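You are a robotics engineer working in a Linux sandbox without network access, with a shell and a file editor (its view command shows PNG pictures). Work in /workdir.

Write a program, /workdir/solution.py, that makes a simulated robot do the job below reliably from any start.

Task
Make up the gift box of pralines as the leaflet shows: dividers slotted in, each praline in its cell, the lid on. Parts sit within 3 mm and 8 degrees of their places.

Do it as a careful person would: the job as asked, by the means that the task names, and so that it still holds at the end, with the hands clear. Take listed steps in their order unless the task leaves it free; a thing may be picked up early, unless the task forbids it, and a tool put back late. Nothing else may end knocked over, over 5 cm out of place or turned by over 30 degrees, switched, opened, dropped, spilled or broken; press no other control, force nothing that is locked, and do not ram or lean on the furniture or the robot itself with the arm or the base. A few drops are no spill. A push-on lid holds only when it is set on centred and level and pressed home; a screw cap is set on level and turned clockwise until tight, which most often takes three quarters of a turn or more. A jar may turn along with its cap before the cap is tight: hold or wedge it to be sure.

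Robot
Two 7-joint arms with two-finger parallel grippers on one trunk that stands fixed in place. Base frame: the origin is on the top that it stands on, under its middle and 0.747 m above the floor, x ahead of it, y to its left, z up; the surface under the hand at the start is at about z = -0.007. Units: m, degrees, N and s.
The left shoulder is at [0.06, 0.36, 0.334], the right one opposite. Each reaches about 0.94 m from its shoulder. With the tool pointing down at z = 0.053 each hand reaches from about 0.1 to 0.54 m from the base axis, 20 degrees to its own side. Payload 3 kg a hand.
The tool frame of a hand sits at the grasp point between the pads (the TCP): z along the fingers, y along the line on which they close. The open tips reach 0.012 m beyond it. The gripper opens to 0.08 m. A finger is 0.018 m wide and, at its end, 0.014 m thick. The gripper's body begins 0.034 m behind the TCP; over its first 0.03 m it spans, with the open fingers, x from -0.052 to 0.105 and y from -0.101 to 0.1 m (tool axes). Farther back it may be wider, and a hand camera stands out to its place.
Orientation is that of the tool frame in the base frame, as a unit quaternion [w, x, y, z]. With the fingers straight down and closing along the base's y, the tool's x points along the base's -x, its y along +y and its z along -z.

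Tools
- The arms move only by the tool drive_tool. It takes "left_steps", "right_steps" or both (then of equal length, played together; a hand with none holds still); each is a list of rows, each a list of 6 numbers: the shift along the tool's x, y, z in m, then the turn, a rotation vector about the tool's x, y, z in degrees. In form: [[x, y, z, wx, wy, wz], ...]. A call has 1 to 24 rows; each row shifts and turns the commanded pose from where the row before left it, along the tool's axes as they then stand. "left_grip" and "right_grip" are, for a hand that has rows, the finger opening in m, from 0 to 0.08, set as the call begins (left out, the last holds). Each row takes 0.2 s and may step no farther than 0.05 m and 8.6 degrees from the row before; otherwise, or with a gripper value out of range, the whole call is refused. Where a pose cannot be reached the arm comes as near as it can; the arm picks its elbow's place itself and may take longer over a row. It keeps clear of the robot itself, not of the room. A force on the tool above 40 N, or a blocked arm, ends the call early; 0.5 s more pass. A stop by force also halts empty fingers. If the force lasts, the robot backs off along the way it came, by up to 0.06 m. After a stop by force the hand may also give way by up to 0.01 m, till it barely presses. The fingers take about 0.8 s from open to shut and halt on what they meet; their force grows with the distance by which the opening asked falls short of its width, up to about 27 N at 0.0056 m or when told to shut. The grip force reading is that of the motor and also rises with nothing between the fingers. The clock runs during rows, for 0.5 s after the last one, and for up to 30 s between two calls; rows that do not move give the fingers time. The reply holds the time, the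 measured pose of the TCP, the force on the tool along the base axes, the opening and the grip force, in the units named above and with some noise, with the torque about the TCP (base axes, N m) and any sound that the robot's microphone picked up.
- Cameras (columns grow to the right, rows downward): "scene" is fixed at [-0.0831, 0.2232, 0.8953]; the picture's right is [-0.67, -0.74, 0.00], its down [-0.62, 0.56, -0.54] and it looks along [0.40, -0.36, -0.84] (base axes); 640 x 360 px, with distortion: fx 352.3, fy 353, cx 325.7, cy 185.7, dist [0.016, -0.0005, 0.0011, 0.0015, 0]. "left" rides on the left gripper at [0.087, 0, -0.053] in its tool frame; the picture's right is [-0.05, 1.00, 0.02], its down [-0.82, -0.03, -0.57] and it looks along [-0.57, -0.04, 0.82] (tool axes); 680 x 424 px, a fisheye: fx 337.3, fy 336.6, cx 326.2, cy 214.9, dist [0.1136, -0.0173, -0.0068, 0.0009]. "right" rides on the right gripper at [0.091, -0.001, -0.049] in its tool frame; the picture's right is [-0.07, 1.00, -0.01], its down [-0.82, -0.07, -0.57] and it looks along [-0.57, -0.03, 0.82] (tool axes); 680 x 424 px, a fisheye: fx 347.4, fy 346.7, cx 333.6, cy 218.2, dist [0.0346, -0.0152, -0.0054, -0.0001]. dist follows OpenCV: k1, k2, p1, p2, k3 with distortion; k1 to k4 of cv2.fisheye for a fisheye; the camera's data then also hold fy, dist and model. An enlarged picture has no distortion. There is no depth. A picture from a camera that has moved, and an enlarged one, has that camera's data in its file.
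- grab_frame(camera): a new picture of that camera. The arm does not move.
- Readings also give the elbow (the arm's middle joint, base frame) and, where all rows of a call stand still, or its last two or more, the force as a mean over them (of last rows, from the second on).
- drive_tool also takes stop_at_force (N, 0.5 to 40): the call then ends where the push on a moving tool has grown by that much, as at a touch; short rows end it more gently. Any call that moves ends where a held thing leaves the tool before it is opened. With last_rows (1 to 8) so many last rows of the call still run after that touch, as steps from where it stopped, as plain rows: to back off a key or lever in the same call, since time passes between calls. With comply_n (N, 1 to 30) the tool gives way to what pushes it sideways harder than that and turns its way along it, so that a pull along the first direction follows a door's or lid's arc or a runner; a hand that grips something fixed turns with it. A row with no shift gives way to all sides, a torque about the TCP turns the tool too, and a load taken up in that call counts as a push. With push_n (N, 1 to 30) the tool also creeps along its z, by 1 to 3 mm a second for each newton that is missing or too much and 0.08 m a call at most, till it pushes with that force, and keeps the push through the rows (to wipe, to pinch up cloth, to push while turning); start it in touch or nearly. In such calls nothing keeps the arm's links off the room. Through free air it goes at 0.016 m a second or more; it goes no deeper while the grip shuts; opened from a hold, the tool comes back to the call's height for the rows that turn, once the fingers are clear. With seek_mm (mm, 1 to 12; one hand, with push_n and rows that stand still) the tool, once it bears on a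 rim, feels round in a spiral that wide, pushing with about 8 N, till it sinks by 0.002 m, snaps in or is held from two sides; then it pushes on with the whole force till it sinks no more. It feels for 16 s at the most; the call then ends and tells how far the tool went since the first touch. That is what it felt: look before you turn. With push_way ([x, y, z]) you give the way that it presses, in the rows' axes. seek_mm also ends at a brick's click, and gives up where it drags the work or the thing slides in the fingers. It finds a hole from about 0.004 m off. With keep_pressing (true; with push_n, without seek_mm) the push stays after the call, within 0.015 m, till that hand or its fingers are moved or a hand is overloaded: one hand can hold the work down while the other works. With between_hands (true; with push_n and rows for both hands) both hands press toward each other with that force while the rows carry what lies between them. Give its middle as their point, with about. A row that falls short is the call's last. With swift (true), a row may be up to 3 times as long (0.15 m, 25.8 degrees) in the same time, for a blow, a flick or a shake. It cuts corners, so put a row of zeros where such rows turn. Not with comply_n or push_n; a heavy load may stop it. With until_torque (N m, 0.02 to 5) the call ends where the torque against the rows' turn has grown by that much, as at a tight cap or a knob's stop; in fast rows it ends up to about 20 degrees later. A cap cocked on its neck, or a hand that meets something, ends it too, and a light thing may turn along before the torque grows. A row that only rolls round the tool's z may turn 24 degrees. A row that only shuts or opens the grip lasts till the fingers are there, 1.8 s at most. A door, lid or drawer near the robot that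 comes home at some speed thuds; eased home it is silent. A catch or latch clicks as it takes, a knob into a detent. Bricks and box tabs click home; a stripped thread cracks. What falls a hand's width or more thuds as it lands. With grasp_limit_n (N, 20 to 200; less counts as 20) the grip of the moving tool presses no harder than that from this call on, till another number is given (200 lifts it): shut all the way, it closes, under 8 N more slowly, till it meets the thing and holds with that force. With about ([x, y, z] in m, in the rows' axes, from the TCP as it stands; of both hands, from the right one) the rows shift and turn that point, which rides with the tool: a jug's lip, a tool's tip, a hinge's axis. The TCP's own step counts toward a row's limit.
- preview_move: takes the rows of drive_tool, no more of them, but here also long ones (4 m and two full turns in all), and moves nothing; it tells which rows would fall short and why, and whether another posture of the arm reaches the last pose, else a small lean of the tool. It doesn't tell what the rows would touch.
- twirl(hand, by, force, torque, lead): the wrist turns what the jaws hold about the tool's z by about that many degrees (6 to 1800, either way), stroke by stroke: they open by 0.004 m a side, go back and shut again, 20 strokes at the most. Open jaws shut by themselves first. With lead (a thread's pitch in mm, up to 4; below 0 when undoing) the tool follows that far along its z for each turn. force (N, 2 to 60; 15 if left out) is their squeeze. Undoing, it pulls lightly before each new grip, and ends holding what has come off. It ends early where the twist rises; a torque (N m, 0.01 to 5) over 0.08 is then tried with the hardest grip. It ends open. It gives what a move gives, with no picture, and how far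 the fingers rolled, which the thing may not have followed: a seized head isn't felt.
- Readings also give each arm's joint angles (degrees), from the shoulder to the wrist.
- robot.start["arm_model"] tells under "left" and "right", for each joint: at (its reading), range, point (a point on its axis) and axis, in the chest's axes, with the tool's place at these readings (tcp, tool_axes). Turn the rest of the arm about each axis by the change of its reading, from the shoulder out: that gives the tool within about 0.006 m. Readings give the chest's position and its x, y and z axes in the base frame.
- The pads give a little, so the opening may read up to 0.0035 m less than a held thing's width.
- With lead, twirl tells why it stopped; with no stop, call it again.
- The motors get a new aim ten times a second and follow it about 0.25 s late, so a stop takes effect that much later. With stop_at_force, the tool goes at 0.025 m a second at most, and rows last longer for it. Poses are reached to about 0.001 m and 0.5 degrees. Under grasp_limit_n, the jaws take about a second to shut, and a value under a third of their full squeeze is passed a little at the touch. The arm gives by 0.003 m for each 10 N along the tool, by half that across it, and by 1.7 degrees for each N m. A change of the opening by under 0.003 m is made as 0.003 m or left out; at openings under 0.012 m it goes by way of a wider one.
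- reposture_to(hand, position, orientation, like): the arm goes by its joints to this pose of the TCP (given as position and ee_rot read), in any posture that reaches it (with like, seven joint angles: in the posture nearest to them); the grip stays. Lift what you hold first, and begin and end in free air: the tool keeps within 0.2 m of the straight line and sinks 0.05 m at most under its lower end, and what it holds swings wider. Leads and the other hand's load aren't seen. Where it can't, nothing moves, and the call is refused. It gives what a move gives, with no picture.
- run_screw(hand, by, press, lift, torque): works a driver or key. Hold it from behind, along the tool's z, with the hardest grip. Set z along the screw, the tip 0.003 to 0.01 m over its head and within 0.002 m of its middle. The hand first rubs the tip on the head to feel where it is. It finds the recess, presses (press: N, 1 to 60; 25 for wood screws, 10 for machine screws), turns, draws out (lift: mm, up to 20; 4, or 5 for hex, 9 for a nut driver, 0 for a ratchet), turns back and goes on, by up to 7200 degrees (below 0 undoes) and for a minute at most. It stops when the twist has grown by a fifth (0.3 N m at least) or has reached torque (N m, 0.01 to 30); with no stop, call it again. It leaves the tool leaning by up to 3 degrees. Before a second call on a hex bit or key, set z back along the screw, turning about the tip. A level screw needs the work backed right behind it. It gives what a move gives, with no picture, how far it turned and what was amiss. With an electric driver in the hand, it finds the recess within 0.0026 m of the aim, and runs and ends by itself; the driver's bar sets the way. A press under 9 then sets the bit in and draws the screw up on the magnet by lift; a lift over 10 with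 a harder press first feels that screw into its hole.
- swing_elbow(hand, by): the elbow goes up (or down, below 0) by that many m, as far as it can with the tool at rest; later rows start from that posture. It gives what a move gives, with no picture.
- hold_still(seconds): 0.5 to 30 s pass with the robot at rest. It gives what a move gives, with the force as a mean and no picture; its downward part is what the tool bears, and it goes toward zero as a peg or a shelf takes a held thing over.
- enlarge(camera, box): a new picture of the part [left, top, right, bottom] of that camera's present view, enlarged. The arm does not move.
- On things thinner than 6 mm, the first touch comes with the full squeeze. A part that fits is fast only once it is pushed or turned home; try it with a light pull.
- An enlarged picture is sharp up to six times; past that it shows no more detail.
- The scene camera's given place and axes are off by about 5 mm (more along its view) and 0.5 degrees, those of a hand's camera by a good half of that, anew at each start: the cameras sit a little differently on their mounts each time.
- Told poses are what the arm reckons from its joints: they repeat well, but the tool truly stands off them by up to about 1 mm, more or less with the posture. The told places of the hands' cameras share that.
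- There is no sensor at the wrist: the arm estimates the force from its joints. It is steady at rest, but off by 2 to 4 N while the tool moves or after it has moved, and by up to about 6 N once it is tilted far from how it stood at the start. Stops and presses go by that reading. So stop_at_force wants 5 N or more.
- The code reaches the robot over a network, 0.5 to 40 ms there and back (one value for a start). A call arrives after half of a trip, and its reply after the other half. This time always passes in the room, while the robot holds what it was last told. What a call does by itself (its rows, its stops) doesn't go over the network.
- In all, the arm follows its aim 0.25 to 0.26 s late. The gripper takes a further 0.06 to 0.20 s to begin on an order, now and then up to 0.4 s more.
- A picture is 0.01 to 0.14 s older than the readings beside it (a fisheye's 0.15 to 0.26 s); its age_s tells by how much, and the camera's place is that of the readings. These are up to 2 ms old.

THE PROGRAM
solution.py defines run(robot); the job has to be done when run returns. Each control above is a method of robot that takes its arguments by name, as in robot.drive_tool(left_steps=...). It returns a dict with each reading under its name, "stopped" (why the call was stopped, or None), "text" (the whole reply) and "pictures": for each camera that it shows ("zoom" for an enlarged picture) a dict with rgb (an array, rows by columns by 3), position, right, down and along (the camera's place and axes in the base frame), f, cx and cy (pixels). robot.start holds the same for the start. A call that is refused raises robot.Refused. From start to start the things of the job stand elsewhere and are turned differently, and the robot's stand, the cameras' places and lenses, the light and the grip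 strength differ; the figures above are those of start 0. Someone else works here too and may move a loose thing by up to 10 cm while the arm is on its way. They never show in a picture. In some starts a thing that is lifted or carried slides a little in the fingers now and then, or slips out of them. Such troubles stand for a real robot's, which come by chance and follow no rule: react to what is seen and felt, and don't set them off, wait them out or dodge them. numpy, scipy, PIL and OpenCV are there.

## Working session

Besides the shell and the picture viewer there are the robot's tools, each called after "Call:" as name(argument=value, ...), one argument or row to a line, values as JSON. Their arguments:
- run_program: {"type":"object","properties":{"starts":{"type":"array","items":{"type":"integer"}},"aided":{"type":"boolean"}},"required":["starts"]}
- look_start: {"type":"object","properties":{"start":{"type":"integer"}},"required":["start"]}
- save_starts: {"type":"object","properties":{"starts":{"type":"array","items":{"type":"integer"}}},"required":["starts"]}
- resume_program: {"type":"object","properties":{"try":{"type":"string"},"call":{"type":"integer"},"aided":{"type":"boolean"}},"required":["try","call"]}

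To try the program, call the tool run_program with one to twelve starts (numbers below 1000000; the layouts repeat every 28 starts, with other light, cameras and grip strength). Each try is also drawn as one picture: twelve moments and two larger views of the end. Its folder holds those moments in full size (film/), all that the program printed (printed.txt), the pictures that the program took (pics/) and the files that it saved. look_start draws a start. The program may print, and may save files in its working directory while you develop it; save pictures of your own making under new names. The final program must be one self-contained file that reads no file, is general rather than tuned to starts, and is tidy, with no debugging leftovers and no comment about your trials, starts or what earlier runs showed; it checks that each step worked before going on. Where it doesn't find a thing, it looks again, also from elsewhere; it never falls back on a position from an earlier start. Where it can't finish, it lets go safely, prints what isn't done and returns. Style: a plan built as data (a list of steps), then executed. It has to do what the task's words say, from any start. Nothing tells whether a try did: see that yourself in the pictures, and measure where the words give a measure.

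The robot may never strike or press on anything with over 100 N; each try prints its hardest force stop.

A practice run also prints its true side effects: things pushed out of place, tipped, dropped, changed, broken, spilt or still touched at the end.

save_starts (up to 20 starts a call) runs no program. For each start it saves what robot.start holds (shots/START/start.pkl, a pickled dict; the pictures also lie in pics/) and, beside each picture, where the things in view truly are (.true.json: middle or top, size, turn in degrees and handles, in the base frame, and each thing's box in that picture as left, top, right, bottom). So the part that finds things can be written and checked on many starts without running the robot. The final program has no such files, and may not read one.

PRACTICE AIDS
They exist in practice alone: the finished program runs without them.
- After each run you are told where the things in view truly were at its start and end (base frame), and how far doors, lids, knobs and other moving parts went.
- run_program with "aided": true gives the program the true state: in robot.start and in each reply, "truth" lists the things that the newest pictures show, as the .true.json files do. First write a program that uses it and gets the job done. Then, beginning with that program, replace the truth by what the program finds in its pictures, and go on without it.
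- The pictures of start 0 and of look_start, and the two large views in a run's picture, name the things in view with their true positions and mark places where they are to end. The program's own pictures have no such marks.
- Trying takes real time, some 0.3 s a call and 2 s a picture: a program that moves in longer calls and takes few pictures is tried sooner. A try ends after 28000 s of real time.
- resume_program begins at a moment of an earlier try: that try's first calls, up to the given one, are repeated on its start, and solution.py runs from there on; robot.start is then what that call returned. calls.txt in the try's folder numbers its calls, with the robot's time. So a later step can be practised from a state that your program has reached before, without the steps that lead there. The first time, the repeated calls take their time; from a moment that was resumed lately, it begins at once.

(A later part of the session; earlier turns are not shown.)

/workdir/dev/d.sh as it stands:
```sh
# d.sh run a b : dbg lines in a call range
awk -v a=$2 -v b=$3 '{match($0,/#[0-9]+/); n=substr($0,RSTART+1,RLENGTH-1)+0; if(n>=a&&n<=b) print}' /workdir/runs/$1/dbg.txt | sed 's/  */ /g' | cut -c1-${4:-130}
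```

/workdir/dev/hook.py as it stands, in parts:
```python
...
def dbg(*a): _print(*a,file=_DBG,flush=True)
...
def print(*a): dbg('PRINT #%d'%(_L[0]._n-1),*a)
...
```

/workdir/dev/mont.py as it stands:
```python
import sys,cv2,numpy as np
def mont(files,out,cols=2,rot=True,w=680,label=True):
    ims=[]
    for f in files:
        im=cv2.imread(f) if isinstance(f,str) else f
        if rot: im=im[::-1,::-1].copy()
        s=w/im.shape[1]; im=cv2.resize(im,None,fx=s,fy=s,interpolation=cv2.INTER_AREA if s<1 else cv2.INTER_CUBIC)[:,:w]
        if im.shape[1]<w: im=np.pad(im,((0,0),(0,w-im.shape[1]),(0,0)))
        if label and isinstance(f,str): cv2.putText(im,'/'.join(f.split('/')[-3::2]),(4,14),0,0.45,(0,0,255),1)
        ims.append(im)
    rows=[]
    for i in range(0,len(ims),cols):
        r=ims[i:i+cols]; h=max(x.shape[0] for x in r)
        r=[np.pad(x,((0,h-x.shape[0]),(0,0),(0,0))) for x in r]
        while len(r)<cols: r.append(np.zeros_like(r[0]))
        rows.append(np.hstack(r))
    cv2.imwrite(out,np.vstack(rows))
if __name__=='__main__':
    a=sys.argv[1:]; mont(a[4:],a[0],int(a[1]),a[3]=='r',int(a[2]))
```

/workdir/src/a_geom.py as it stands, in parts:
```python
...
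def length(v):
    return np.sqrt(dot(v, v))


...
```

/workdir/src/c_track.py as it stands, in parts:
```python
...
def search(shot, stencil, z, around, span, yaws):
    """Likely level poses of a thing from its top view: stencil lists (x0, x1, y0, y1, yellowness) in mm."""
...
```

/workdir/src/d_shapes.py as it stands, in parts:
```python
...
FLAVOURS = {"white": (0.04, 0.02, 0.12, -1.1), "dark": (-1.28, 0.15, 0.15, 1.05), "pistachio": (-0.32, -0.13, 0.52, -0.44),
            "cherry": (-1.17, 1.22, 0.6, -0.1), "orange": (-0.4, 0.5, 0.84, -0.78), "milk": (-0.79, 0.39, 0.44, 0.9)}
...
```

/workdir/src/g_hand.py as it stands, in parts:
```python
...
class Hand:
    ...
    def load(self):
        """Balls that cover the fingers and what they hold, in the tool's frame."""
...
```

View /workdir/runs/051_start224/film.png

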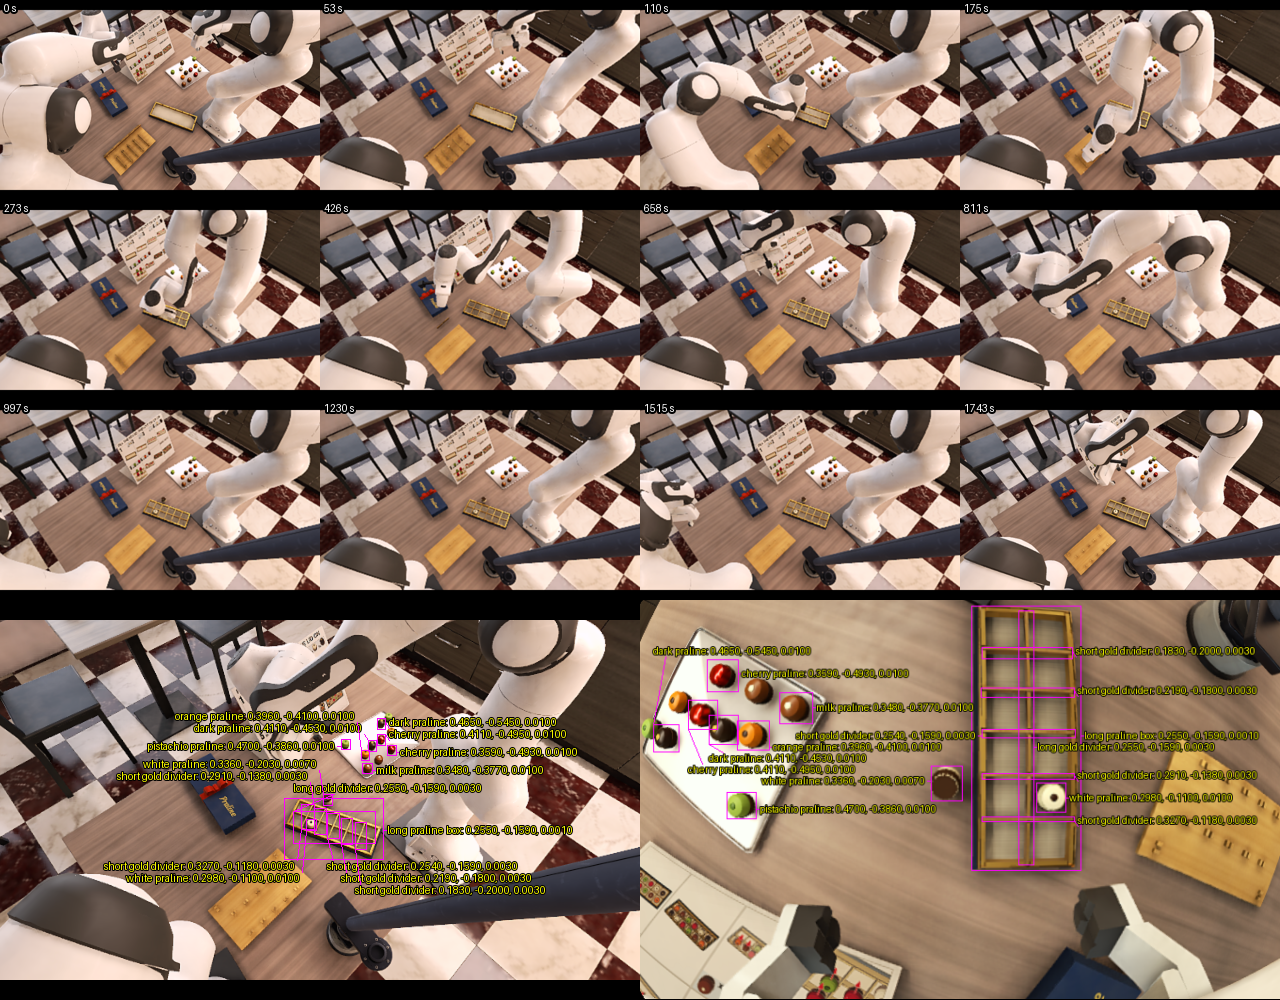

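```bash
cd /workdir; sh dev/d.sh 051_start226 400 462 170 | grep -v sight | head -c 2000; echo; sh dev/d.sh 051_start230 436 490 170 | grep -v sight | head -c 2000; echo;  sh dev/d.sh 051_start241 268 420 170 | grep -v sight | head -c 3500
```

```text
 #401 see_held [ 0.1 0.1 -0.7 175.3 0. -40.8] score 0.68 share 0.72
!! #405 forced slip cherry [ 0.1756 -0.1754 0.0659] speed 0.16 None
PRINT #405 Setback with the cherry: forced.
#406 recover cherry cpu 62
#409 find_stray cherry cpu 62
 #426 measured p [ 153.2 -276.2 8.7] yaw -127.70 tilt [-30.85 -47.16] s 0.9924 score 0.70 share 1.00
#427 find_pralines cpu 67
 #435 mi0.86 mi0.84 or0.74 or0.73
#435 right_praline cpu 70
#435 take_fallen cpu 70
!! #434 take_fallen: no hand gets over the place
!! #434 right_praline: no hand gets over the place
!! #434 recover: no hand gets over the place
PRINT #434 Setback with the cherry: no hand gets over the place.
#435 recover cherry cpu 70
#438 find_stray cherry cpu 70
 #455 measured p [ 153.2 -275.9 8.2] yaw -122.52 tilt [-30.53 -47.09] s 0.9924 score 0.79 share 1.00
#456 find_pralines cpu 75
 #462 mi0.85 mi0.84 or0.81 or0.79
#462 right_praline cpu 79
#462 take_fallen cpu 79
!! #461 take_fallen: no hand gets over the place
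!! #461 right_praline: no hand gets over the place
!! #461 recover: no hand gets over the place
PRINT #461 Setback with the cherry: no hand gets over the place.
#462 recover cherry cpu 79

!! #439 forced slip cherry [ 0.2583 -0.2546 0.0711] speed 0.08 None
PRINT #439 Setback with the cherry: forced.
#440 recover cherry cpu 89
#443 find_stray cherry cpu 89
 #461 measured p [ 167.4 -352.8 7.1] yaw -138.03 tilt [-34.63 -44.55] s 1.0199 score 0.71 share 1.00
#462 right_praline cpu 94
#462 take_fallen cpu 94
!! #461 take_fallen: no hand gets over the place
!! #461 right_praline: no hand gets over the place
!! #461 recover: no hand gets over the place
PRINT #461 Setback with the cherry: no hand gets over the place.
#462 recover cherry cpu 94
#465 find_stray cherry cpu 94
 #487 measured p [ 167.3 -353.3 7.7] yaw -142.88 tilt [-34.42 -44.61] s 1.0199 score 0.74 share 1.00
#488 right_praline cpu 99
#488 take_fallen cpu 99
!! #487 take_fallen: no hand gets over the place
!! #487 right_praline: no hand gets over the place
!! #487 recover: no hand gets over the place
PRINT #487 Setback with the cherry: no hand gets over the place.
#488 recover cherry cpu 99

!! #270 forced slip dark [ 0.4026 -0.3246 0.0654] speed 0.12 None
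PRINT #270 Setback with the dark: forced.
#271 recover dark cpu 41
#274 find_stray dark cpu 41
 #285 measured p [ 345.8 -377.7 7.2] yaw -5.39 tilt [-51.73 21.78] s 0.9810 score 0.76 share 1.00
#286 find_pralines cpu 46
 #292 mi0.86 ch0.84 mi0.83 ch0.83 or0.78 da0.77 or0.72 pi0.70 pi0.68
#292 right_praline cpu 49
#292 take_fallen cpu 49
!! #316 take_fallen: the fingers missed the dark
!! #316 right_praline: the fingers missed the dark
!! #316 recover: the fingers missed the dark
PRINT #316 Setback with the dark: the fingers missed the dark.
#317 recover dark cpu 49
#320 find_stray dark cpu 49
 #332 measured p [ 345.7 -377.9 7.3] yaw -11.88 tilt [-53.42 17.4 ] s 0.9810 score 0.76 share 1.00
#333 find_pralines cpu 53
 #339 mi0.87 mi0.83 ch0.82 ch0.81 da0.77 pi0.77 or0.77 pi0.76 or0.68
#339 right_praline cpu 56
#339 take_fallen cpu 56
!! #367 take_fallen: the fingers missed the dark
!! #367 right_praline: the fingers missed the dark
!! #367 recover: the fingers missed the dark
PRINT #367 Setback with the dark: the fingers missed the dark.
#368 recover dark cpu 57
#371 find_stray dark cpu 57
 #383 measured p [ 346.9 -377. 7.3] yaw -13.55 tilt [-53.31 17.94] s 0.9810 score 0.60 share 1.00
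#384 find_pralines cpu 61
 #390 mi0.85 ch0.84 ch0.82 mi0.81 da0.79 or0.78 pi0.75 pi0.75 or0.69
#390 right_praline cpu 64
#390 take_fallen cpu 64
#409 set_down cpu 64
#417 find_stray dark cpu 65
```

```bash
cd /workdir; cat src/f_arm.py
```

```text
# ---------------------------------------------------------------- the arms' postures and paths

SHOULDER = np.array([0.06, -0.36, 0.334])
UPPER, CRANK, FORE, WRIST, TOOL = 0.316, 0.0825, 0.384, 0.088, 0.207
LIMITS = np.array([[-164, 164], [-99, 99], [-164, 164], [6, 174], [-164, 164], [-33, 179], [-209, 119]], float)
MIRROR = {"right": np.array([1.0, 1, 1]), "left": np.array([1.0, -1, 1])}

# Balls (x, y, z, radius in mm) that cover each link of the right arm, and the robot's fixed parts
# with the berth that the arms' controller keeps from them.
LINK_BALLS = [np.array(balls) * MM for balls in (
    [(0, -80, 0, 60), (0, -30, 0, 60), (0, -40, -60, 60), (0, 0, -120, 60), (0, 0, -170, 60)],
    [(0, 30, 0, 60), (0, 80, 0, 60), (0, 40, 60, 60), (0, 0, 120, 60), (0, 0, 170, 60)],
    [(-82, 0, -100, 60), (-50, 30, -40, 55), (0, 60, 0, 55), (0, 20, 0, 55)],
    [(-80, 0, 95, 60), (0, -20, 0, 55), (0, -60, 0, 55), (-50, -30, 40, 55)],
    [(0, 0, -220, 60), (0, 50, -180, 50), (0, 80, -130, 35), (0, 90, -70, 35), (0, 70, 0, 85)],
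    [(0, 0, 0, 50), (-85, 0, 10, 48), (-85, 0, -40, 68)],
    [(0, 0, -135, 47), (0, -70, -120, 25), (90, 0, -56, 20), (55, 0, -75, 15), (-40, 0, -70, 20),
     *((0, y, z, 29) for y in (-75, -40, 0, 40, 75) for z in (-85, -62))])]
FIXED_BALLS = np.array([*((x, y, z, r) for x, z, r in ((55, 40, 112), (60, 100, 97), (-20, 50, 118)) for y in (360, -360)),
                        (0, 0, 30, 70), (45, 0, 90, 38),
                        *((-11 * k - 8, 0, 120 + 50 * k, 42) for k in range(12))]) * MM
NO_BALLS = np.zeros((0, 4))


def links(side, q):
    """Frames (origin, axes) of the turret, upper arm, elbow, forearm, wrist and tool."""
    q = np.asarray(q, float)
    r1 = spin(2, q[..., 0])
    r2 = r1 @ spin(1, q[..., 1])
    r3 = r2 @ spin(2, q[..., 2])
    r4 = r3 @ spin(1, q[..., 3])
    r5 = r4 @ spin(2, q[..., 4])
    r6 = r5 @ spin(1, q[..., 5])
    r7 = r6 @ spin(2, q[..., 6])
    shoulder = np.broadcast_to(SHOULDER, r1.shape[:-1])
    elbow = shoulder + r3 @ [CRANK, 0, UPPER]
    wrist = elbow + r4 @ [-CRANK, 0, FORE]
    tcp = wrist + r6 @ [-WRIST, 0, TOOL]
    m = MIRROR[side]
    return [(p * m, r * np.outer(m, m)) for p, r in
            ((shoulder, r1), (shoulder, r2), (elbow, r3), (elbow, r4), (wrist, r5), (wrist, r6), (tcp, r7))]


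def postures(side, p, r, last):
    """Joint angles [branch, len(last), 7] that give the pose with the given last joints; nan where none."""
    m = MIRROR[side]
    p, r = p * m, r * np.outer(m, m)
    r6 = r @ spin(2, -last)
    reach = p - r6 @ [-WRIST, 0, TOOL] - SHOULDER
    a, b = np.hypot(UPPER, CRANK), np.hypot(FORE, CRANK)
    found = []
    with np.errstate(invalid="ignore"):
        q4 = np.degrees(np.arccos((dot(reach, reach) - a * a - b * b) / (2 * a * b))
                        + np.arctan2(CRANK, UPPER) + np.arctan2(CRANK, FORE))
        in4 = spin(1, -q4) @ [CRANK, 0, UPPER] + [-CRANK, 0, FORE]
        in6 = np.einsum("...ji,...j->...i", r6, reach)
        for sign in (1, -1):
            q6 = np.degrees(sign * np.arccos(in4[..., 2] / np.hypot(in6[..., 0], in6[..., 2]))
                            - np.arctan2(in6[..., 0], in6[..., 2]))
            in5 = np.einsum("...ij,...j->...i", spin(1, q6), in6)
            q5 = np.degrees(np.arctan2(0, in4[..., 0]) - np.arctan2(in5[..., 1], in5[..., 0]))
            r3 = r6 @ spin(1, -q6) @ spin(2, -q5) @ spin(1, -q4)
            for s in (1, -1):
                q1 = np.degrees(np.arctan2(s * r3[..., 1, 2], s * r3[..., 0, 2]))
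                q2 = s * np.degrees(np.arccos(np.clip(r3[..., 2, 2], -1, 1)))
                q3 = np.degrees(np.arctan2(s * r3[..., 2, 1], -s * r3[..., 2, 0]))
                found.append(np.stack([q1, q2, q3, q4, (q5 + 180) % 360 - 180, (q6 + 107) % 360 - 107, last + 0 * q4], -1))
    return np.array(found)


def tool_pose(side, q):
    return frame(*links(side, q)[-1])


def jacobian(side, q):
    """Shift (m) and turn (rad) of the tool for a radian of each joint."""
    frames = links(side, q)
    columns = []
    for (origin, axes), k in zip(frames, (2, 1, 2, 1, 2, 1, 2)):
        axis = axes[..., k] * (MIRROR[side][1] if k == 2 else 1)
        columns.append(np.concatenate([np.cross(axis, frames[-1][0] - origin), axis], -1))
    return np.stack(columns, -1)


def risen(side, q, height):
    """The postures that the least turning of the joints gives as the tool goes straight up."""
    for _ in range(5):
        q = q + np.degrees(np.linalg.pinv(jacobian(side, q))[..., 2] * height / 5)
    return q


def slack_of(q):
    return np.minimum(q - LIMITS[:, 0], LIMITS[:, 1] - q)


def balls_of(side, q, load=NO_BALLS):
    groups = [*LINK_BALLS[:-1], np.vstack([LINK_BALLS[-1], load * [*MIRROR[side], 1]])]
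    middles = [origin[..., None, :] + (group[:, :3] * MIRROR[side]) @ np.swapaxes(axes, -1, -2)
               for (origin, axes), group in zip(links(side, q), groups)]
    return np.concatenate(middles, -2), np.vstack(groups)[:, 3]


class Room:
    """What one arm has to keep clear of: the robot, the table and the things (pose, blocks) on it."""

    def __init__(self, side, other_posture, table, things, balked=()):
        self.side, self.table, self.balked = side, table, balked
        middles, radii = balls_of("left" if side == "right" else "right", other_posture)
        self.balls = np.vstack([np.column_stack([middles, radii + 0.034]), FIXED_BALLS])
        self.blocks = [(inverse(pose @ frame(body.mean(0))), np.ptp(body, axis=0) / 2) for pose, blocks in things for body in blocks]

    def clearance(self, points):
        """How far points lie from the nearest block."""
        nearest = np.ones(points.shape[:-1])
        for back, half in self.blocks:
            beyond = np.abs(carry(back, points)) - half
            nearest = np.minimum(nearest, length(np.maximum(beyond, 0)) + np.minimum(beyond.max(-1), 0))
        return nearest

    def gaps(self, q, load=NO_BALLS):
        """The free space round each ball of the arm and its load: to the robot [..., 0, :] and to things [..., 1, :]."""
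        middles, radii = balls_of(self.side, q, load)
        moving, hand = middles[..., 10:, :], middles[..., 22:, :]
        robot = (length(moving[..., None, :] - self.balls[:, :3]) - self.balls[:, 3]).min(-1)
        own = (length(hand[..., None, :] - middles[..., None, :10, :]) - radii[:10]).min(-1)
        own[..., 4:] -= 0.03
        robot[..., 12:] = np.minimum(robot[..., 12:], own)
        return np.stack([robot, np.minimum(moving[..., 2] - self.table, self.clearance(moving))], -2) - radii[10:]

    def stances(self, pose, rise):
        """Postures with the tool so far over a pose that can go straight down to it, and their awkwardness."""
        q = postures(self.side, pose[:3, 3], pose[:3, :3], np.arange(-200.0, 112, 4)).reshape(-1, 7)
        q = q[(slack_of(np.nan_to_num(q, nan=999)) > 4).all(1)]
        ends = np.stack([q, risen(self.side, q, rise)])
        slack, gap = slack_of(ends).min(0), self.gaps(ends).min((0, 3))
        agility = np.linalg.svd(jacobian(self.side, ends) * np.repeat([1, 0.3], 3)[:, None], compute_uv=False)[..., -1].min(0)
        cost = (3 * (np.maximum(1 - slack / [30, 25, 30, 12, 30, 20, 25], 0) ** 2).sum(1)
                + 6 * np.maximum(1 - gap.min(1) / 0.03, 0) ** 2 + 700 * np.maximum(0.013 - gap[:, 0], 0)
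                + 6 * np.maximum(1 - agility / 0.08, 0) ** 2
                + sum(12 * np.exp(-(length(ends[1] - posture) / 45) ** 2) for posture in self.balked))
        fine = (slack.min(1) > 3) & (gap > [-0.015, 0.004]).all(1) & (agility > 0.025)
        return ends[1, fine], cost[fine]

    def path(self, start, goal, load, attempt):
        """Postures from start to goal that keep the tool's height and lean and stay clear; None if none is found."""
        sweep = length(np.diff(links(self.side, np.linspace(start, goal, 9))[-1][0], axis=0)).sum()
        count = int(np.clip(max(np.abs(goal - start).max() / 10, sweep / 0.05) + 4 + 2 * attempt, 4, 40))
        share = np.linspace(0, 1, count + 1)[:, None]
        way = start + share * (goal - start)
        way += np.sin(np.pi * share) * np.random.default_rng(attempt).normal(size=7) * 8 * attempt
        ends = np.array([np.r_[tool_pose(self.side, q)[2]] for q in (start, goal)])
        arch = np.sqrt(np.abs(np.sin(np.pi * share))) * [0, 0, 0, max(0.08 * attempt - ends[:, 3].mean(), 0)]
        wanted = (ends[0] + share * (ends[1] - ends[0]) + arch)[1:-1, None]
        given = self.gaps(way[[0, -1]], load).min(0)
        margin = np.minimum(given, 0.045)

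        def faults(q):
            place, axes = links(self.side, q)[-1]
            bearing = (np.concatenate([axes[..., 2, :], place[..., 2:]], -1) - wanted) * [20, 20, 20, 150]
            crowding = np.maximum(margin - self.gaps(q, load), 0).reshape(*q.shape[:-1], -1)
            return np.concatenate([bearing, 900 * crowding, 2.5 * np.maximum(8 - slack_of(q), 0)], -1)

        inner = count - 1
        springs = np.kron(2 * np.eye(inner) - np.eye(inner, k=1) - np.eye(inner, k=-1), np.eye(7))
        for _ in range(40):
            tried = faults(way[1:-1, None] + 0.05 * np.eye(8, 7, -1))
            rates = (tried[:, 1:] - tried[:, :1]) / 0.05
            stiffness = springs + block_diag(*(rates @ np.swapaxes(rates, 1, 2) + 0.3 * np.eye(7)))
            pull = np.diff(way, 2, axis=0) - dot(rates, tried[:, :1])
            step = np.linalg.solve(stiffness, pull.ravel()).reshape(-1, 7)
            way[1:-1] += 0.7 * step * min(1, 12 / np.abs(step).max(initial=1e-9))
            if np.abs(step).max() < 0.3:
                break
        dense = np.vstack([way[:-1] + k * np.diff(way, axis=0) for k in (0.25, 0.5, 0.75, 1)])
        least = np.minimum(given - [[0.01], [0.004]], [[0.013], [0.022]])
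        return way if (self.gaps(dense, load) > least).all() and slack_of(way[1:]).min() > 2 else None


def corners_on(way):
    """The few postures of a path between which it is nearly straight."""
    first = 0
    for last in range(2, len(way)):
        stretch = way[first:last + 1]
        if np.ptp(stretch, axis=0).max() > 40 or np.abs(stretch - np.linspace(way[first], way[last], len(stretch))).max() > 1:
            first = last - 1
            yield way[first]
    yield way[-1]
```

```bash
cd /workdir; cat dev/calls.py | head -c 1200; for r in "296 318" "343 368" "394 412"; do python dev/calls.py 051_start241 $r | cut -c1-150 | head -c 3500; echo; done
```

```text
"""calls.py run first last : short print of calls"""
from lib import *
run=glob.glob('runs/'+sys.argv[1]+'*')[0]; a,b=int(sys.argv[2]),int(sys.argv[3])
L,P=load(run)
for n,name,kw,r in L:
    if not a<=n<=b: continue
    if 'refused' in r: print(n,name,'REFUSED',r['refused'][:150]); continue
    if 'left_position' not in r: print(n,name,kw.get('camera')); continue
    s=kw.get('hand') or ('left' if 'left_steps' in kw else 'right')
    rows=np.array(kw.get(s+'_steps',np.zeros((0,6))))
    T=toolpose(r,s)
    print(n,name[:5],s[0],len(rows),(rows.sum(0)*[1e3,1e3,1e3,1,1,1]).round(1) if len(rows) else '',{k[-5:]:round(v,4) for k,v in kw.items() if isinstance(v,(int,float))},'->',(T[:3,3]*1e3).round(1),'F',np.round(r[s+'_force'],0),'o',r[s+'_opening'],(r['stopped'] or '')[:60], np.round(r[s+'_joint angles']) if len(sys.argv)>4 else '')
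296 drive r 8 [ 0.  0. 25.  0.  0.  0.] {'force': 6} -> [ 339.8 -374.9   26.3] F [-1. -0. -1.] o 0.0329 stopped in row 7 (right hand): the force on th
297 drive r 1 [0. 0. 0. 0. 0. 0.] {'_grip': 0.0254} -> [ 339.8 -374.9   26.2] F [-1. -0. -1.] o 0.0249  
298 drive r 1 [0. 0. 0. 0. 0. 0.] {'_grip': 0.0324} -> [ 339.8 -374.9   26.2] F [-1. -0. -1.] o 0.0319  
299 drive r 1 [0. 0. 0. 0. 0. 0.] {'_grip': 0.0253} -> [ 339.8 -375.    26.8] F [-0. -1. -1.] o 0.0249  
300 drive r 1 [0. 0. 0. 0. 0. 0.] {'_grip': 0.0324} -> [ 339.8 -375.    26.7] F [-0. -1. -1.] o 0.0319  
301 drive r 1 [0. 0. 0. 0. 0. 0.] {'_grip': 0.0253} -> [ 339.8 -375.    26.7] F [-0. -1. -1.] o 0.0249  
302 drive r 1 [0. 0. 0. 0. 0. 0.] {'_grip': 0.0324} -> [ 339.8 -375.    26.7] F [-0. -1. -1.] o 0.0319  
303 drive r 1 [0. 0. 0. 0. 0. 0.] {'_grip': 0.0262} -> [ 339.8 -375.    26.6] F [-0. -1. -1.] o 0.0258  
304 drive r 1 [0. 0. 0. 0. 0. 0.] {'_grip': 0.0324} -> [ 339.8 -375.    26.6] F [-0. -1. -1.] o 0.0319  
305 drive r 1 [0. 0. 0. 0. 0. 0.] {'_grip': 0.0252} -> [ 339.9 -375.    26.6] F [-0. -1. -1.] o 0.0249  
306 drive r 1 [0. 0. 0. 0. 0. 0.] {'_grip': 0.0226} -> [ 339.8 -375.    26.8] F [-0. -1.  0.] o 0.022  
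307 drive r 1 [0. 0. 0. 0. 0. 0.] {'_grip': 0.0324} -> [ 339.9 -375.    26.8] F [-0. -1. -1.] o 0.0321  
308 drive r 1 [0. 0. 0. 0. 0. 0.] {'_grip': 0.025} -> [ 339.9 -375.    26.7] F [-0. -1. -1.] o 0.0253  
309 drive r 1 [0. 0. 0. 0. 0. 0.] {'_grip': 0.023} -> [ 339.8 -375.2   26.7] F [-0. -1. -0.] o 0.0222  
310 drive r 1 [0. 0. 0. 0. 0. 0.] {'_grip': 0.0324} -> [ 339.8 -375.2   26.7] F [-0. -1. -1.] o 0.0323  
311 drive r 1 [0. 0. 0. 0. 0. 0.] {'_grip': 0.0248} -> [ 339.8 -375.2   26.6] F [-0. -1. -1.] o 0.0253  
312 drive r 1 [0. 0. 0. 0. 0. 0.] {'_grip': 0.023} -> [ 339.8 -375.2   26.7] F [-0. -1. -1.] o 0.0224  
313 drive r 1 [0. 0. 0. 0. 0. 0.] {'_grip': 0.0324} -> [ 339.8 -375.2   26.7] F [-0. -1. -1.] o 0.0325  
314 drive r 1 [0. 0. 0. 0. 0. 0.] {'_grip': 0.0245} -> [ 339.8 -375.2   26.6] F [-0. -1. -1.] o 0.0243  
315 drive r 1 [0. 0. 0. 0. 0. 0.] {'_grip': 0.022} -> [ 339.9 -375.2   27.1] F [ 0. -1. -0.] o 0.0215  
316 drive r 1 [0. 0. 0. 0. 0. 0.] {'_grip': 0.0324} -> [ 339.5 -375.2   26.7] F [-0. -1. -0.] o 0.0325  
317 hold_ r 0  {'conds': 0.5} -> [ 339.5 -375.3   26.8] F [-0. -1. -0.] o 0.0325  
318 drive r 1 [0. 0. 0. 0. 0. 0.] {'_grip': 0.0425} -> [ 339.5 -375.3   26.7] F [-0. -1. -0.] o 0.0426  

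343 drive r 8 [ 0.  0. 25.  0.  0.  0.] {'force': 6} -> [ 339.  -375.5   11.2] F [-0. -1.  1.] o 0.0329  
344 drive r 1 [0. 0. 0. 0. 0. 0.] {'_grip': 0.0254} -> [ 339.1 -375.6   11.2] F [-0. -1.  1.] o 0.0256  
345 drive r 1 [0. 0. 0. 0. 0. 0.] {'_grip': 0.0233} -> [ 339.1 -375.6   11.2] F [-0. -1.  1.] o 0.0226  
346 drive r 1 [0. 0. 0. 0. 0. 0.] {'_grip': 0.0324} -> [ 339.1 -375.6   11.2] F [-0. -1.  1.] o 0.0327  
347 drive r 1 [0. 0. 0. 0. 0. 0.] {'_grip': 0.0253} -> [ 339.1 -375.6   11.1] F [-0. -1.  1.] o 0.0256  
348 drive r 1 [0. 0. 0. 0. 0. 0.] {'_grip': 0.0233} -> [ 339.1 -375.6   11.1] F [-0. -1.  1.] o 0.0226  
349 drive r 1 [0. 0. 0. 0. 0. 0.] {'_grip': 0.0324} -> [ 339.1 -375.6   11.1] F [-0. -1.  1.] o 0.0327  
350 drive r 1 [0. 0. 0. 0. 0. 0.] {'_grip': 0.0253} -> [ 339.1 -375.6   11.1] F [-0. -1.  1.] o 0.0256  
351 drive r 1 [0. 0. 0. 0. 0. 0.] {'_grip': 0.0233} -> [ 339.1 -375.6   11. ] F [-0. -1.  1.] o 0.0226  
352 drive r 1 [0. 0. 0. 0. 0. 0.] {'_grip': 0.0324} -> [ 339.1 -375.6   11. ] F [-0. -1.  1.] o 0.0327  
353 drive r 1 [0. 0. 0. 0. 0. 0.] {'_grip': 0.0262} -> [ 339.1 -375.6   11. ] F [-0. -1.  1.] o 0.0268  
354 drive r 1 [0. 0. 0. 0. 0. 0.] {'_grip': 0.0245} -> [ 339.2 -375.6   11. ] F [-0. -1.  1.] o 0.0238  
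355 drive r 1 [0. 0. 0. 0. 0. 0.] {'_grip': 0.0324} -> [ 339.2 -375.6   11. ] F [-0. -1.  1.] o 0.0327  
356 drive r 1 [0. 0. 0. 0. 0. 0.] {'_grip': 0.0252} -> [ 339.2 -375.6   10.9] F [-0. -1.  1.] o 0.0256  
357 drive r 1 [0. 0. 0. 0. 0. 0.] {'_grip': 0.0233} -> [ 339.2 -375.6   10.9] F [-0. -1.  1.] o 0.0226  
358 drive r 1 [0. 0. 0. 0. 0. 0.] {'_grip': 0.0324} -> [ 339.2 -375.6   10.9] F [-0. -1.  1.] o 0.0327  
359 drive r 1 [0. 0. 0. 0. 0. 0.] {'_grip': 0.025} -> [ 339.2 -375.6   10.9] F [-0. -1.  1.] o 0.0247  
360 drive r 1 [0. 0. 0. 0. 0. 0.] {'_grip': 0.0224} -> [ 339.2 -375.6   10.9] F [-0. -1.  1.] o 0.0217  
361 drive r 1 [0. 0. 0. 0. 0. 0.] {'_grip': 0.0324} -> [ 339.2 -375.6   10.8] F [-0. -1.  1.] o 0.0327  
362 drive r 1 [0. 0. 0. 0. 0. 0.] {'_grip': 0.0248} -> [ 339.3 -375.6   10.8] F [-0. -1.  1.] o 0.0247  
363 drive r 1 [0. 0. 0. 0. 0. 0.] {'_grip': 0.0224} -> [ 339.3 -375.6   10.8] F [-0. -1.  1.] o 0.0217  
364 drive r 1 [0. 0. 0. 0. 0. 0.] {'_grip': 0.0324} -> [ 339.3 -375.6   10.8] F [-0. -1.  1.] o 0.0327  
365 drive r 1 [0. 0. 0. 0. 0. 0.] {'_grip': 0.0245} -> [ 339.3 -375.6   10.7] F [-0. -1.  1.] o 0.0247  
366 drive r 1 [0. 0. 0. 0. 0. 0.] {'_grip': 0.0224} -> [ 339.3 -375.6   10.7] F [-0. -1.  1.] o 0.0217  
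367 drive r 1 [0. 0. 0. 0. 0. 0.] {'_grip': 0.0324} -> [ 339.3 -375.6   10.7] F [-0. -1.  1.] o 0.0327  
368 hold_ r 0  {'conds': 0.5} -> [ 339.3 -375.6   10.7] F [-0. -1.  1.] o 0.0327  

394 drive r 8 [ 0.  0. 25.  0.  0.  0.] {'force': 6} -> [ 340.3 -374.9   11. ] F [-0. -0.  1.] o 0.0327  
395 drive r 1 [0. 0. 0. 0. 0. 0.] {'_grip': 0.0254} -> [ 340.3 -374.9   11. ] F [-0. -0.  1.] o 0.0256  
396 drive r 1 [0. 0. 0. 0. 0. 0.] {'_grip': 0.0233} -> [ 340.3 -374.9   11. ] F [-0. -0.  1.] o 0.0226  
397 drive r 1 [0. 0. 0. 0. 0. 0.] {'_grip': 0.0324} -> [ 340.3 -374.9   10.9] F [-0. -0.  1.] o 0.0327  
398 drive r 1 [0. 0. 0. 0. 0. 0.] {'_grip': 0.0253} -> [ 340.3 -374.9   10.9] F [-0. -0.  1.] o 0.0256  
399 drive r 1 [0. 0. 0. 0. 0. 0.] {'_grip': 0.0233} -> [ 340.3 -374.9   10.8] F [-0. -0.  1.] o 0.0226  
400 drive r 1 [0. 0. 0. 0. 0. 0.] {'_grip': 0.0324} -> [ 340.3 -374.9   10.8] F [-0. -0.  1.] o 0.0327  
401 drive r 1 [0. 0. 0. 0. 0. 0.] {'_grip': 0.0253} -> [ 340.3 -374.9   10.8] F [-0. -0.  1.] o 0.0256  
402 drive r 1 [0. 0. 0. 0. 0. 0.] {'_grip': 0.0233} -> [ 340.4 -374.8   10.7] F [-0. -0.  1.] o 0.023 stopped in row 1 (right hand): the held thing le
403 drive r 1 [0. 0. 0. 0. 0. 0.] {'_grip': 0.0324} -> [ 340.4 -374.8   10.7] F [-0. -0.  1.] o 0.0329  
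404 drive r 1 [0. 0. 0. 0. 0. 0.] {'_grip': 0.0262} -> [ 340.4 -374.8   10.6] F [-0. -0.  1.] o 0.0258  
405 drive r 1 [0. 0. 0. 0. 0. 0.] {'_grip': 0.0324} -> [ 340.4 -374.8   10.6] F [-0. -0.  1.] o 0.0329  
406 drive r 1 [0. 0. 0. 0. 0. 0.] {'_grip': 0.0252} -> [ 340.4 -374.8   10.5] F [-0. -0.  1.] o 0.0249  
407 drive r 1 [0. 0. 0. 0. 0. 0.] {'_grip': 0.0226} -> [ 340.4 -374.8   10.5] F [-0. -0.  1.] o 0.0224 stopped in row 1 (right hand): the held thing l
408 drive r 6 [  0.    0.2 -45.    0.    0.    0. ] {} -> [ 340.2 -375.1   55.1] F [-1. -0. -2.] o 0.0224  
409 repos r 0  {} -> [ 407.6 -333.1   74.8] F [-1. -1. -1.] o 0.0224  
410 repos r 0  {} -> [ 438.8 -215.4   58.8] F [-1. -1. -0.] o 0.0224  
411 repos r 0  {} -> [434.9 -50.8  70.2] F [-0. -1.  0.] o 0.0224  
412 repos r 0  {} -> [365.8  41.5  65. ] F [-1. -2.  0.] o 0.0224  
```

```bash
cd /workdir; cat > dev/t_x.py <<'E'
from lib import *
L,P=load('runs/051_start241')
for n,name,kw,r in L:
    if n in (292,293,294,295,296,341,342,343): print(n,name,np.array(r.get('right_position',[0,0,0]))*1e3,r.get('right_force'),(r.get('stopped') or '')[:300])
    if (297<=n<=316 or 344<=n<=367 or 395<=n<=412 or 255<n<270) and 'right_opening' in r: print(n,round(kw.get('right_grip',0)*1e3,1),round(r['right_opening']*1e3,1),r['right_finger_force'],end=' | ')
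E
python dev/t_x.py | head -c 3500; grep -i -n "broke\|crush\|dent" runs/051_start241/calls.txt runs/051_start241/printed.txt | head -c 600; ls runs/051_start241
```

```text
256 25.4 24.9 0.0 | 257 32.4 31.9 0.1 | 258 25.3 24.9 0.0 | 259 32.4 31.9 0.0 | 260 25.3 24.9 0.1 | 261 32.4 31.9 0.2 | 262 26.2 25.8 0.1 | 263 32.4 31.9 0.1 | 264 25.2 24.9 0.2 | 265 22.6 22.8 3.6 | 266 0.0 22.8 3.4 | 268 0.0 22.8 3.8 | 269 29.8 29.8 0.1 | 292 reposture_to [ 376.  -352.1  125.9] [-0.4, -0.1, 1.0] 
293 reposture_to [ 346.2 -385.    84.7] [0.0, 0.5, 0.2] 
294 drive_tool [ 346.3 -385.    84.5] [0.1, 0.5, 0.1] 
295 drive_tool [ 339.8 -375.3   44.5] [-0.2, -0.6, 0.1] 
296 drive_tool [ 339.8 -374.9   26.3] [-0.6, -0.5, -0.9] stopped in row 7 (right hand): the force on the tool changed by as much as was asked; the commanded pose now lies on the row's line, as far along as the tool got
297 25.4 24.9 0.1 | 298 32.4 31.9 0.2 | 299 25.3 24.9 0.0 | 300 32.4 31.9 0.1 | 301 25.3 24.9 0.0 | 302 32.4 31.9 0.1 | 303 26.2 25.8 0.1 | 304 32.4 31.9 0.1 | 305 25.2 24.9 0.1 | 306 22.6 22.0 0.4 | 307 32.4 32.1 0.1 | 308 25.0 25.3 0.0 | 309 23.0 22.2 0.1 | 310 32.4 32.3 0.1 | 311 24.8 25.3 0.0 | 312 23.0 22.4 0.5 | 313 32.4 32.5 0.1 | 314 24.5 24.3 0.0 | 315 22.0 21.5 0.7 | 316 32.4 32.5 0.0 | 341 drive_tool [ 346.3 -391.1   74. ] [0.3, -0.2, 0.4] 
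342 drive_tool [ 339.1 -376.1   36.3] [-0.3, -1.6, 0.3] 
343 drive_tool [ 339.  -375.5   11.2] [-0.4, -0.8, 1.2] 
344 25.4 25.6 0.1 | 345 23.3 22.6 0.0 | 346 32.4 32.7 0.0 | 347 25.3 25.6 0.1 | 348 23.3 22.6 0.1 | 349 32.4 32.7 0.1 | 350 25.3 25.6 0.1 | 351 23.3 22.6 0.0 | 352 32.4 32.7 0.1 | 353 26.2 26.8 0.1 | 354 24.5 23.8 0.0 | 355 32.4 32.7 0.2 | 356 25.2 25.6 0.0 | 357 23.3 22.6 0.0 | 358 32.4 32.7 0.2 | 359 25.0 24.7 0.0 | 360 22.4 21.7 0.0 | 361 32.4 32.7 0.0 | 362 24.8 24.7 0.0 | 363 22.4 21.7 0.0 | 364 32.4 32.7 0.0 | 365 24.5 24.7 0.1 | 366 22.4 21.7 0.0 | 367 32.4 32.7 0.0 | 395 25.4 25.6 0.0 | 396 23.3 22.6 0.2 | 397 32.4 32.7 0.0 | 398 25.3 25.6 0.1 | 399 23.3 22.6 0.1 | 400 32.4 32.7 0.1 | 401 25.3 25.6 0.3 | 402 23.3 23.0 0.9 | 403 32.4 32.9 0.0 | 404 26.2 25.8 0.1 | 405 32.4 32.9 0.2 | 406 25.2 24.9 0.1 | 407 22.6 22.4 2.3 | 408 0.0 22.4 1.8 | 409 0.0 22.4 1.9 | 410 0.0 22.4 2.4 | 411 0.0 22.4 2.2 | 412 0.0 22.4 2.6 | calls.txt
dbg.txt
film
film.png
fits.pkl
log.pkl
pics
printed.txt
solution.py
```

```bash
cd /workdir; ls runs | cut -d_ -f1 | uniq -c | awk '{printf "%s:%s ",$2,$1}'; echo; cat dev/sum.sh; for r in 038 039 040 041 042 043 047 048 049; do for d in runs/${r}_*; do [ -f $d/dbg.txt ] && grep PRINT $d/dbg.txt | grep -v forced | grep -E "left the tool|slipped|did not come up" | sed "s/^PRINT/$(basename $d)/" | sed 's/Setback with the //' | cut -c1-60; done; done | head -c 3500
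```

```text
003:1 005:1 006:10 007:9 008:9 009:1 010:1 011:1 012:1 013:1 014:1 015:3 016:3 017:1 018:1 019:1 020:3 021:2 022:2 023:1 024:4 025:2 026:4 027:2 028:3 029:3 030:2 031:1 032:1 033:4 034:1 035:1 036:1 037:6 038:1 039:1 040:1 041:1 042:12 043:12 044:8 045:8 046:8 047:12 049:5 050:12 051:12 
cd /workdir; python dev/judge.py $1 | sed 's/ [a-z][a-z]:NONE//g; s/ [a-z][a-z][01]\.[0-6]\b//g; s/ [a-z][a-z]0\.[7-9]\b//g; s/scale.*\]//' | cut -c1-220 | head -c 2000; for d in runs/$1*; do grep -E '^PRINT' $d/dbg.txt | sed "s/^PRINT/${d#*start}/; s/Setback with the //; s/; the commanded.*//" | cut -c1-130 | head -n 10; done | head -c 4500
040_start32 #2531 milk: stopped in row 3 (right hand): the h
040_start32 #2574 milk: stopped in row 4 (right hand): the h
040_start32 #2583 milk: stopped in row 4 (right hand): the h
040_start32 #2645 milk: stopped in row 4 (right hand): the h
040_start32 #2831 milk: stopped in row 2 (right hand): the h
040_start32 #2873 milk: stopped in row 3 (right hand): the h
040_start32 #2882 milk: stopped in row 2 (right hand): the h
041_start32 #1503 pistachio: stopped (right hand): the held 
041_start32 #1506 pistachio: stopped (right hand): the held 
041_start32 #1509 pistachio: stopped (right hand): the held 
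041_start32 #1620 cherry: stopped in row 6 (right hand): the
041_start32 #2344 milk: the milk slipped out.
042_start50 #283 white: stopped (right hand): the held thing
042_start50 #526 milk: stopped in row 1 (right hand): the he
042_start90 #507 cherry: stopped (right hand): the held thin
043_start57 #260 white: stopped in row 2 (left hand): the he
043_start57 #535 milk: stopped (left hand): the held thing l
043_start58 #350 cherry: stopped in row 1 (left hand): the h
043_start65 #230 short divider: stopped (right hand): the he
043_start97 #543 milk: stopped in row 4 (left hand): the hel
043_start97 #635 lid: stopped (right hand): the held thing l
043_start97 #663 lid: stopped in row 5 (right hand): the hel
047_start197 #408 cherry: the cherry did not come up with th
047_start214 #821 lid: stopped (left hand): the held thing l
047_start220 #461 orange: stopped in row 1 (right hand): the
```

```bash
cd /workdir; cat > dev/t_slips.py <<'E'
"""t_slips.py RUN... : where slipped things ended"""
from lib import *
import re
for run in sorted(sum((glob.glob('runs/'+a+'*') for a in sys.argv[1:]),[])):
    try: T=open(run+'/dbg.txt').read().split('\n')
    except OSError: continue
    idx=[i for i,l in enumerate(T) if l.startswith('PRINT') and re.search('left the tool|slipped|did not come up|forced',l)]
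    if not idx: continue
    L=pickle.load(open(run+'/log.pkl','rb')) if 0 else load(run)[0]; R={n:(name,kw,r) for n,name,kw,r in L}
    for i in idx:
        n=int(re.search(r'#(\d+)',T[i])[1]); nm=T[i].split('with the ')[1].split(':')[0]
        if os.environ.get('K','p')=='p' and nm not in FLAVOURS: continue
        while R[n][0] not in('drive_tool','reposture_to'): n-=1
        name,kw,r=R[n]; s=kw.get('hand') or ('left' if 'left_steps' in kw else 'right'); p=np.array(r[s+'_position'])*1e3
        m=next((l for l in T[i:i+40] if 'measured' in l),None)
        if m:
            v=[float(x) for x in re.findall(r'-?\d+\.\d*',m)]
            print(run[5:8],run[14:],n,nm[:4],'F' if 'forced' in T[i] else name[:4],p.round(),'->',np.round(v[:3]),'d %.0f'%length(p[:2]-v[:2]),'tilt %.0f'%np.degrees(np.arcsin(min(1,np.hypot(v[4],v[5])/57.3))),'sc',v[-2])
E
python dev/t_slips.py 042 043 047 051 | head -c 3500; cat src/e_find.py
```

```text
# ---------------------------------------------------------------- finding things anew

def merit_of(fit):
    return fit.score * np.sqrt(fit.share)


def best_of(fits):
    return max(fits, key=merit_of, default=Fit(None, 1.0, 0.0, 0.0))


def is_good(fit, score):
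    return fit.score > score and fit.share > 0.6


def likely_poses(shot, stencil, z, around, span, yaws=range(0, 180, 4), count=3):
    poses = []
    for _, x, y, yaw in search(shot, stencil, z, around, span, yaws):
        if all(differ(flat(x, y, z, yaw), other, 0.02, 15) for other in poses):
            poses.append(flat(x, y, z, yaw))
    return poses[:count]


def find_flat(shot, stencil, shape, height, table, scale, *scope):
    """The best fit of a level thing anywhere within a span of a place."""
    return best_of(track([shot], shape, raised(guess, -height), scale, [4, 4, 4, 0.3, 0.3, 2, 0.02])
                   for guess in likely_poses(shot, stencil, table + height, *scope))


def find_leaflet(shot, table):
    fits = [track([shot], leaflet_shape, flat(x, y, table, yaw), 1.05, [40, 40, 0, 0, 0, 9, 0.04])
            for x in (0.38, 0.52) for y in np.arange(-0.42, 0.15, 0.09) for yaw in (-72, -93, -115)]
    fits = sorted(fits, key=lambda fit: -fit.score * fit.share)[:4]
    return best_of(track([shot], leaflet_shape, fit.pose, fit.scale, [15, 15, 3, 0.3, 0.3, 4, 0.07]) for fit in fits)


def round_spots(shot, z, around, span):
    """Places on a level plane that have edges all round at a praline's radius."""
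    points, tones, seen = shot.plan(np.subtract(around[:2], span), np.add(around[:2], span), z, 2 * MM)
    slopes = [cv2.Sobel(tones, -1, *axis) for axis in ((1, 0), (0, 1))]
    merit = np.zeros(seen.shape)
    for a in np.radians(np.arange(0, 360, 22.5)):
        step = length(np.cos(a) * slopes[0] + np.sin(a) * slopes[1])
        edge = cv2.dilate(seen * step ** 2 / (step ** 2 + 0.5), np.ones((3, 3)))
        merit += np.roll(edge, np.rint([-6.5 * np.sin(a), -6.5 * np.cos(a)]).astype(int), (0, 1)) / 16
    merit = cv2.GaussianBlur(merit, (0, 0), 1)
    peaks = (merit == cv2.dilate(merit, np.ones((15, 15)))) & (merit > 0.5) & seen
    return points[peaks][np.argsort(-merit[peaks])][:30]


def tone_misses(tones, flavour):
    """How far tones lie from a flavour's in brightness, saturation and hue, in standard deviations."""
    usual = np.array(FLAVOURS[flavour][:3])
    saturation, (c, s) = length(usual[1:]), unit(usual[1:])
    return (tones - usual) @ [[1, 0, 0], [0, c, -s], [0, s, c]] / [0.2, 0.05 + 0.2 * saturation, 0.035 + 0.06 * saturation]


def flavour_misses(shot, fit):
    """How far a standing praline's colours lie from those of each flavour."""
    shoulder, top = (shot.colour(carry(fit.pose, fit.scale * points))
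                     for points in (rings((6.5, 24.8), (9, 23.8), (11, 22.5)), rings((0.7, 26.3), (1.6, 26.3))))
    return length(np.array([[*tone_misses(shoulder, flavour), (top[0] - shoulder[0] - tones[3]) / 0.28] for flavour, tones in FLAVOURS.items()]))


def sight_pralines(shot, floor, scale, around, span):
    """What may be standing pralines: the pose of each, and how sure it is to be of each flavour."""
    fits = [best_of(track([shot], praline_shape(flavour), flat(x, y, floor), scale, [3, 3, 1, 0, 0, 0, 0.01]) for flavour in (None, "cherry"))
            for x, y, _ in round_spots(shot, floor + 12 * MM, around, span)]
    return [(fit.pose, fit.score - 0.07 * flavour_misses(shot, fit)) for fit in fits if fit.share > 0.6]


def deal_flavours(sightings, flavours):
    """Pool the sightings by place and give each of the flavours a place of its own: (flavour, pose, sureness)."""
    poses, sureness = [], np.zeros((0, len(FLAVOURS)))
    for pose, _ in sorted(sightings, key=lambda sighting: -sighting[1].max()):
        if all(apart(pose, other)[0] > 0.02 for other in poses):
            poses.append(pose)
            sureness = np.vstack([sureness, np.max([sure for other, sure in sightings if apart(pose, other)[0] < 0.01], 0)])
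    sureness = sureness[:, [list(FLAVOURS).index(flavour) for flavour in flavours]]
    pairs = zip(*linear_sum_assignment(np.maximum(sureness, 0.42), maximize=True))
    return [(flavours[j], poses[i], sureness[i, j]) for i, j in pairs if sureness[i, j] > 0.42]


def track_fallen(shots, part, pose, scale, slack):
    """Fit a part that may lie anyhow; the pose is that of its middle."""
    x, y, z = np.ptp(part.body, axis=0) / (2 * MM)
    turns = np.minimum(np.degrees(slack / np.hypot([y, z, x], [z, x, y])), 20)
    shape = tumbled_shape(part.name) if part.name in FLAVOURS else part.kind.shape
    return track(shots, moved(shape, frame(-part.kind.body.mean(0))), pose, scale, [slack, slack, slack, *turns, 0])


def lies_at(part, pose):
    """The ways in which a part may lie whose middle is thought to be at a pose."""
    if part.name in FLAVOURS:
        return [frame(pose[:3, 3]), *(flat(*pose[:3, 3], yaw) @ turned(1, 88) for yaw in range(0, 360, 45))]
    return [unrolled(pose) @ turned(0, roll) for roll in (0, 90, 30, -30, 60, -60)]


def colour_match(shot, part, pose):
    """How well the colour round a part's supposed middle suits it: about 1 if it does."""
    if part.name in FLAVOURS:
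        return 0.85 * np.exp(-(tone_misses(shot.colour(carry(pose, rings((7, 4), (9, 7)))), part.name) ** 2).sum() / 40)
    line = np.linspace(*part.body * [0.9, 0, 0], 20)
    return 1.0 if part.name == "lid" else np.clip((shot.colour(carry(pose, line)) @ YELLOW - 0.2) / 0.45, 0, 1.2)


def find_fallen(shot, part, guesses, table, scale, around):
    """The best fit of a part that may lie anyhow, at the guessed poses or anywhere round a place."""
    if part.name in FLAVOURS:
        spots = [frame(spot) for spot in round_spots(shot, table + 0.016, around, 0.24)]
        more = [lie for spot in sorted(spots, key=lambda spot: -colour_match(shot, part, spot))[:8] for lie in lies_at(part, spot)]
    elif part.name == "lid":
        more = [raised(pose, drop) for pose in likely_poses(shot, LID_STENCIL, table + 0.035, around, 0.15) for drop in (-0.016, -0.004)]
    else:
        half = part.body[1, 0] / MM
        bars = likely_poses(shot, [(-half - 9, half + 9, -15, 15, 0), (-half, half, -6, 6, 1)], table + 0.01, around, 0.24, count=8)
        more = [lie for pose in bars for lie in lies_at(part, pose)[:2]]
    fits = [track_fallen([shot], part, guess, scale, 6) for guess in guesses + more]
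    favours = np.repeat([1.25, 1], [len(guesses), len(more)])
    if "divider" in part.name:
        favours *= np.sqrt([fit.share for fit in fits])
    return best_of(fit._replace(score=favour * fit.score * colour_match(shot, part, fit.pose)) for fit, favour in zip(fits, favours))


def measure_fallen(shots, part, pose, scale):
    """The best fit near a pose, rather upright or flat than aslant; a divider is also tried farther along its length."""
    fit = max((track_fallen(shots, part, lie, scale, 3) for lie in [pose, *lies_at(part, pose)]),
              key=lambda fit: merit_of(fit) * (1 - 0.13 * abs(np.sin(2 * np.radians(tilt_of(fit.pose))))))
    shifts = np.linspace(-0.5, 0.5, 9 * ("divider" in part.name)) * part.body[1, 0]
    others = [track_fallen(shots, part, fit.pose @ frame((shift, 0, 0)), scale, 3) for shift in shifts]
    return best_of([fit, *(other for other in others if abs(carry(inverse(fit.pose), other.pose[:3, 3])[0]) > 3 * MM)])


def right_way_round(shots, part, fit):
    """A divider's outline is the same upside down; its notches tell which way it lies."""
    if "divider" not in part.name:
        return fit.pose
    poses = [fit.pose @ turned(0, roll) for roll in (0, 180)]
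    if abs(fit.pose[2, 2]) > 0.85:
        return min(poses, key=tilt_of)
    notches = notch_spots(part.kind.body) * fit.scale - part.body.mean(0)
    return min(poses, key=lambda pose: sum(shot.sample(shot.pixels(carry(pose, notches))).mean(0) @ (YELLOW + 0.3 * BRIGHT) for shot in shots))

Traceback (most recent call last):
  File "/workdir/dev/t_slips.py", line 18, in <module>
    print(run[5:8],run[14:],n,nm[:4],'F' if 'forced' in T[i] else name[:4],p.round(),'->',np.round(v[:3]),'d %.0f'%length(p[:2]-v[:2]),'tilt %.0f'%np.degrees(np.arcsin(min(1,np.hypot(v[4],v[5])/57.3))),'sc',v[-2])
                                                                                                                          ~~~~~^~~~~~
ValueError: operands could not be broadcast together with shapes (2,) (0,) 
```

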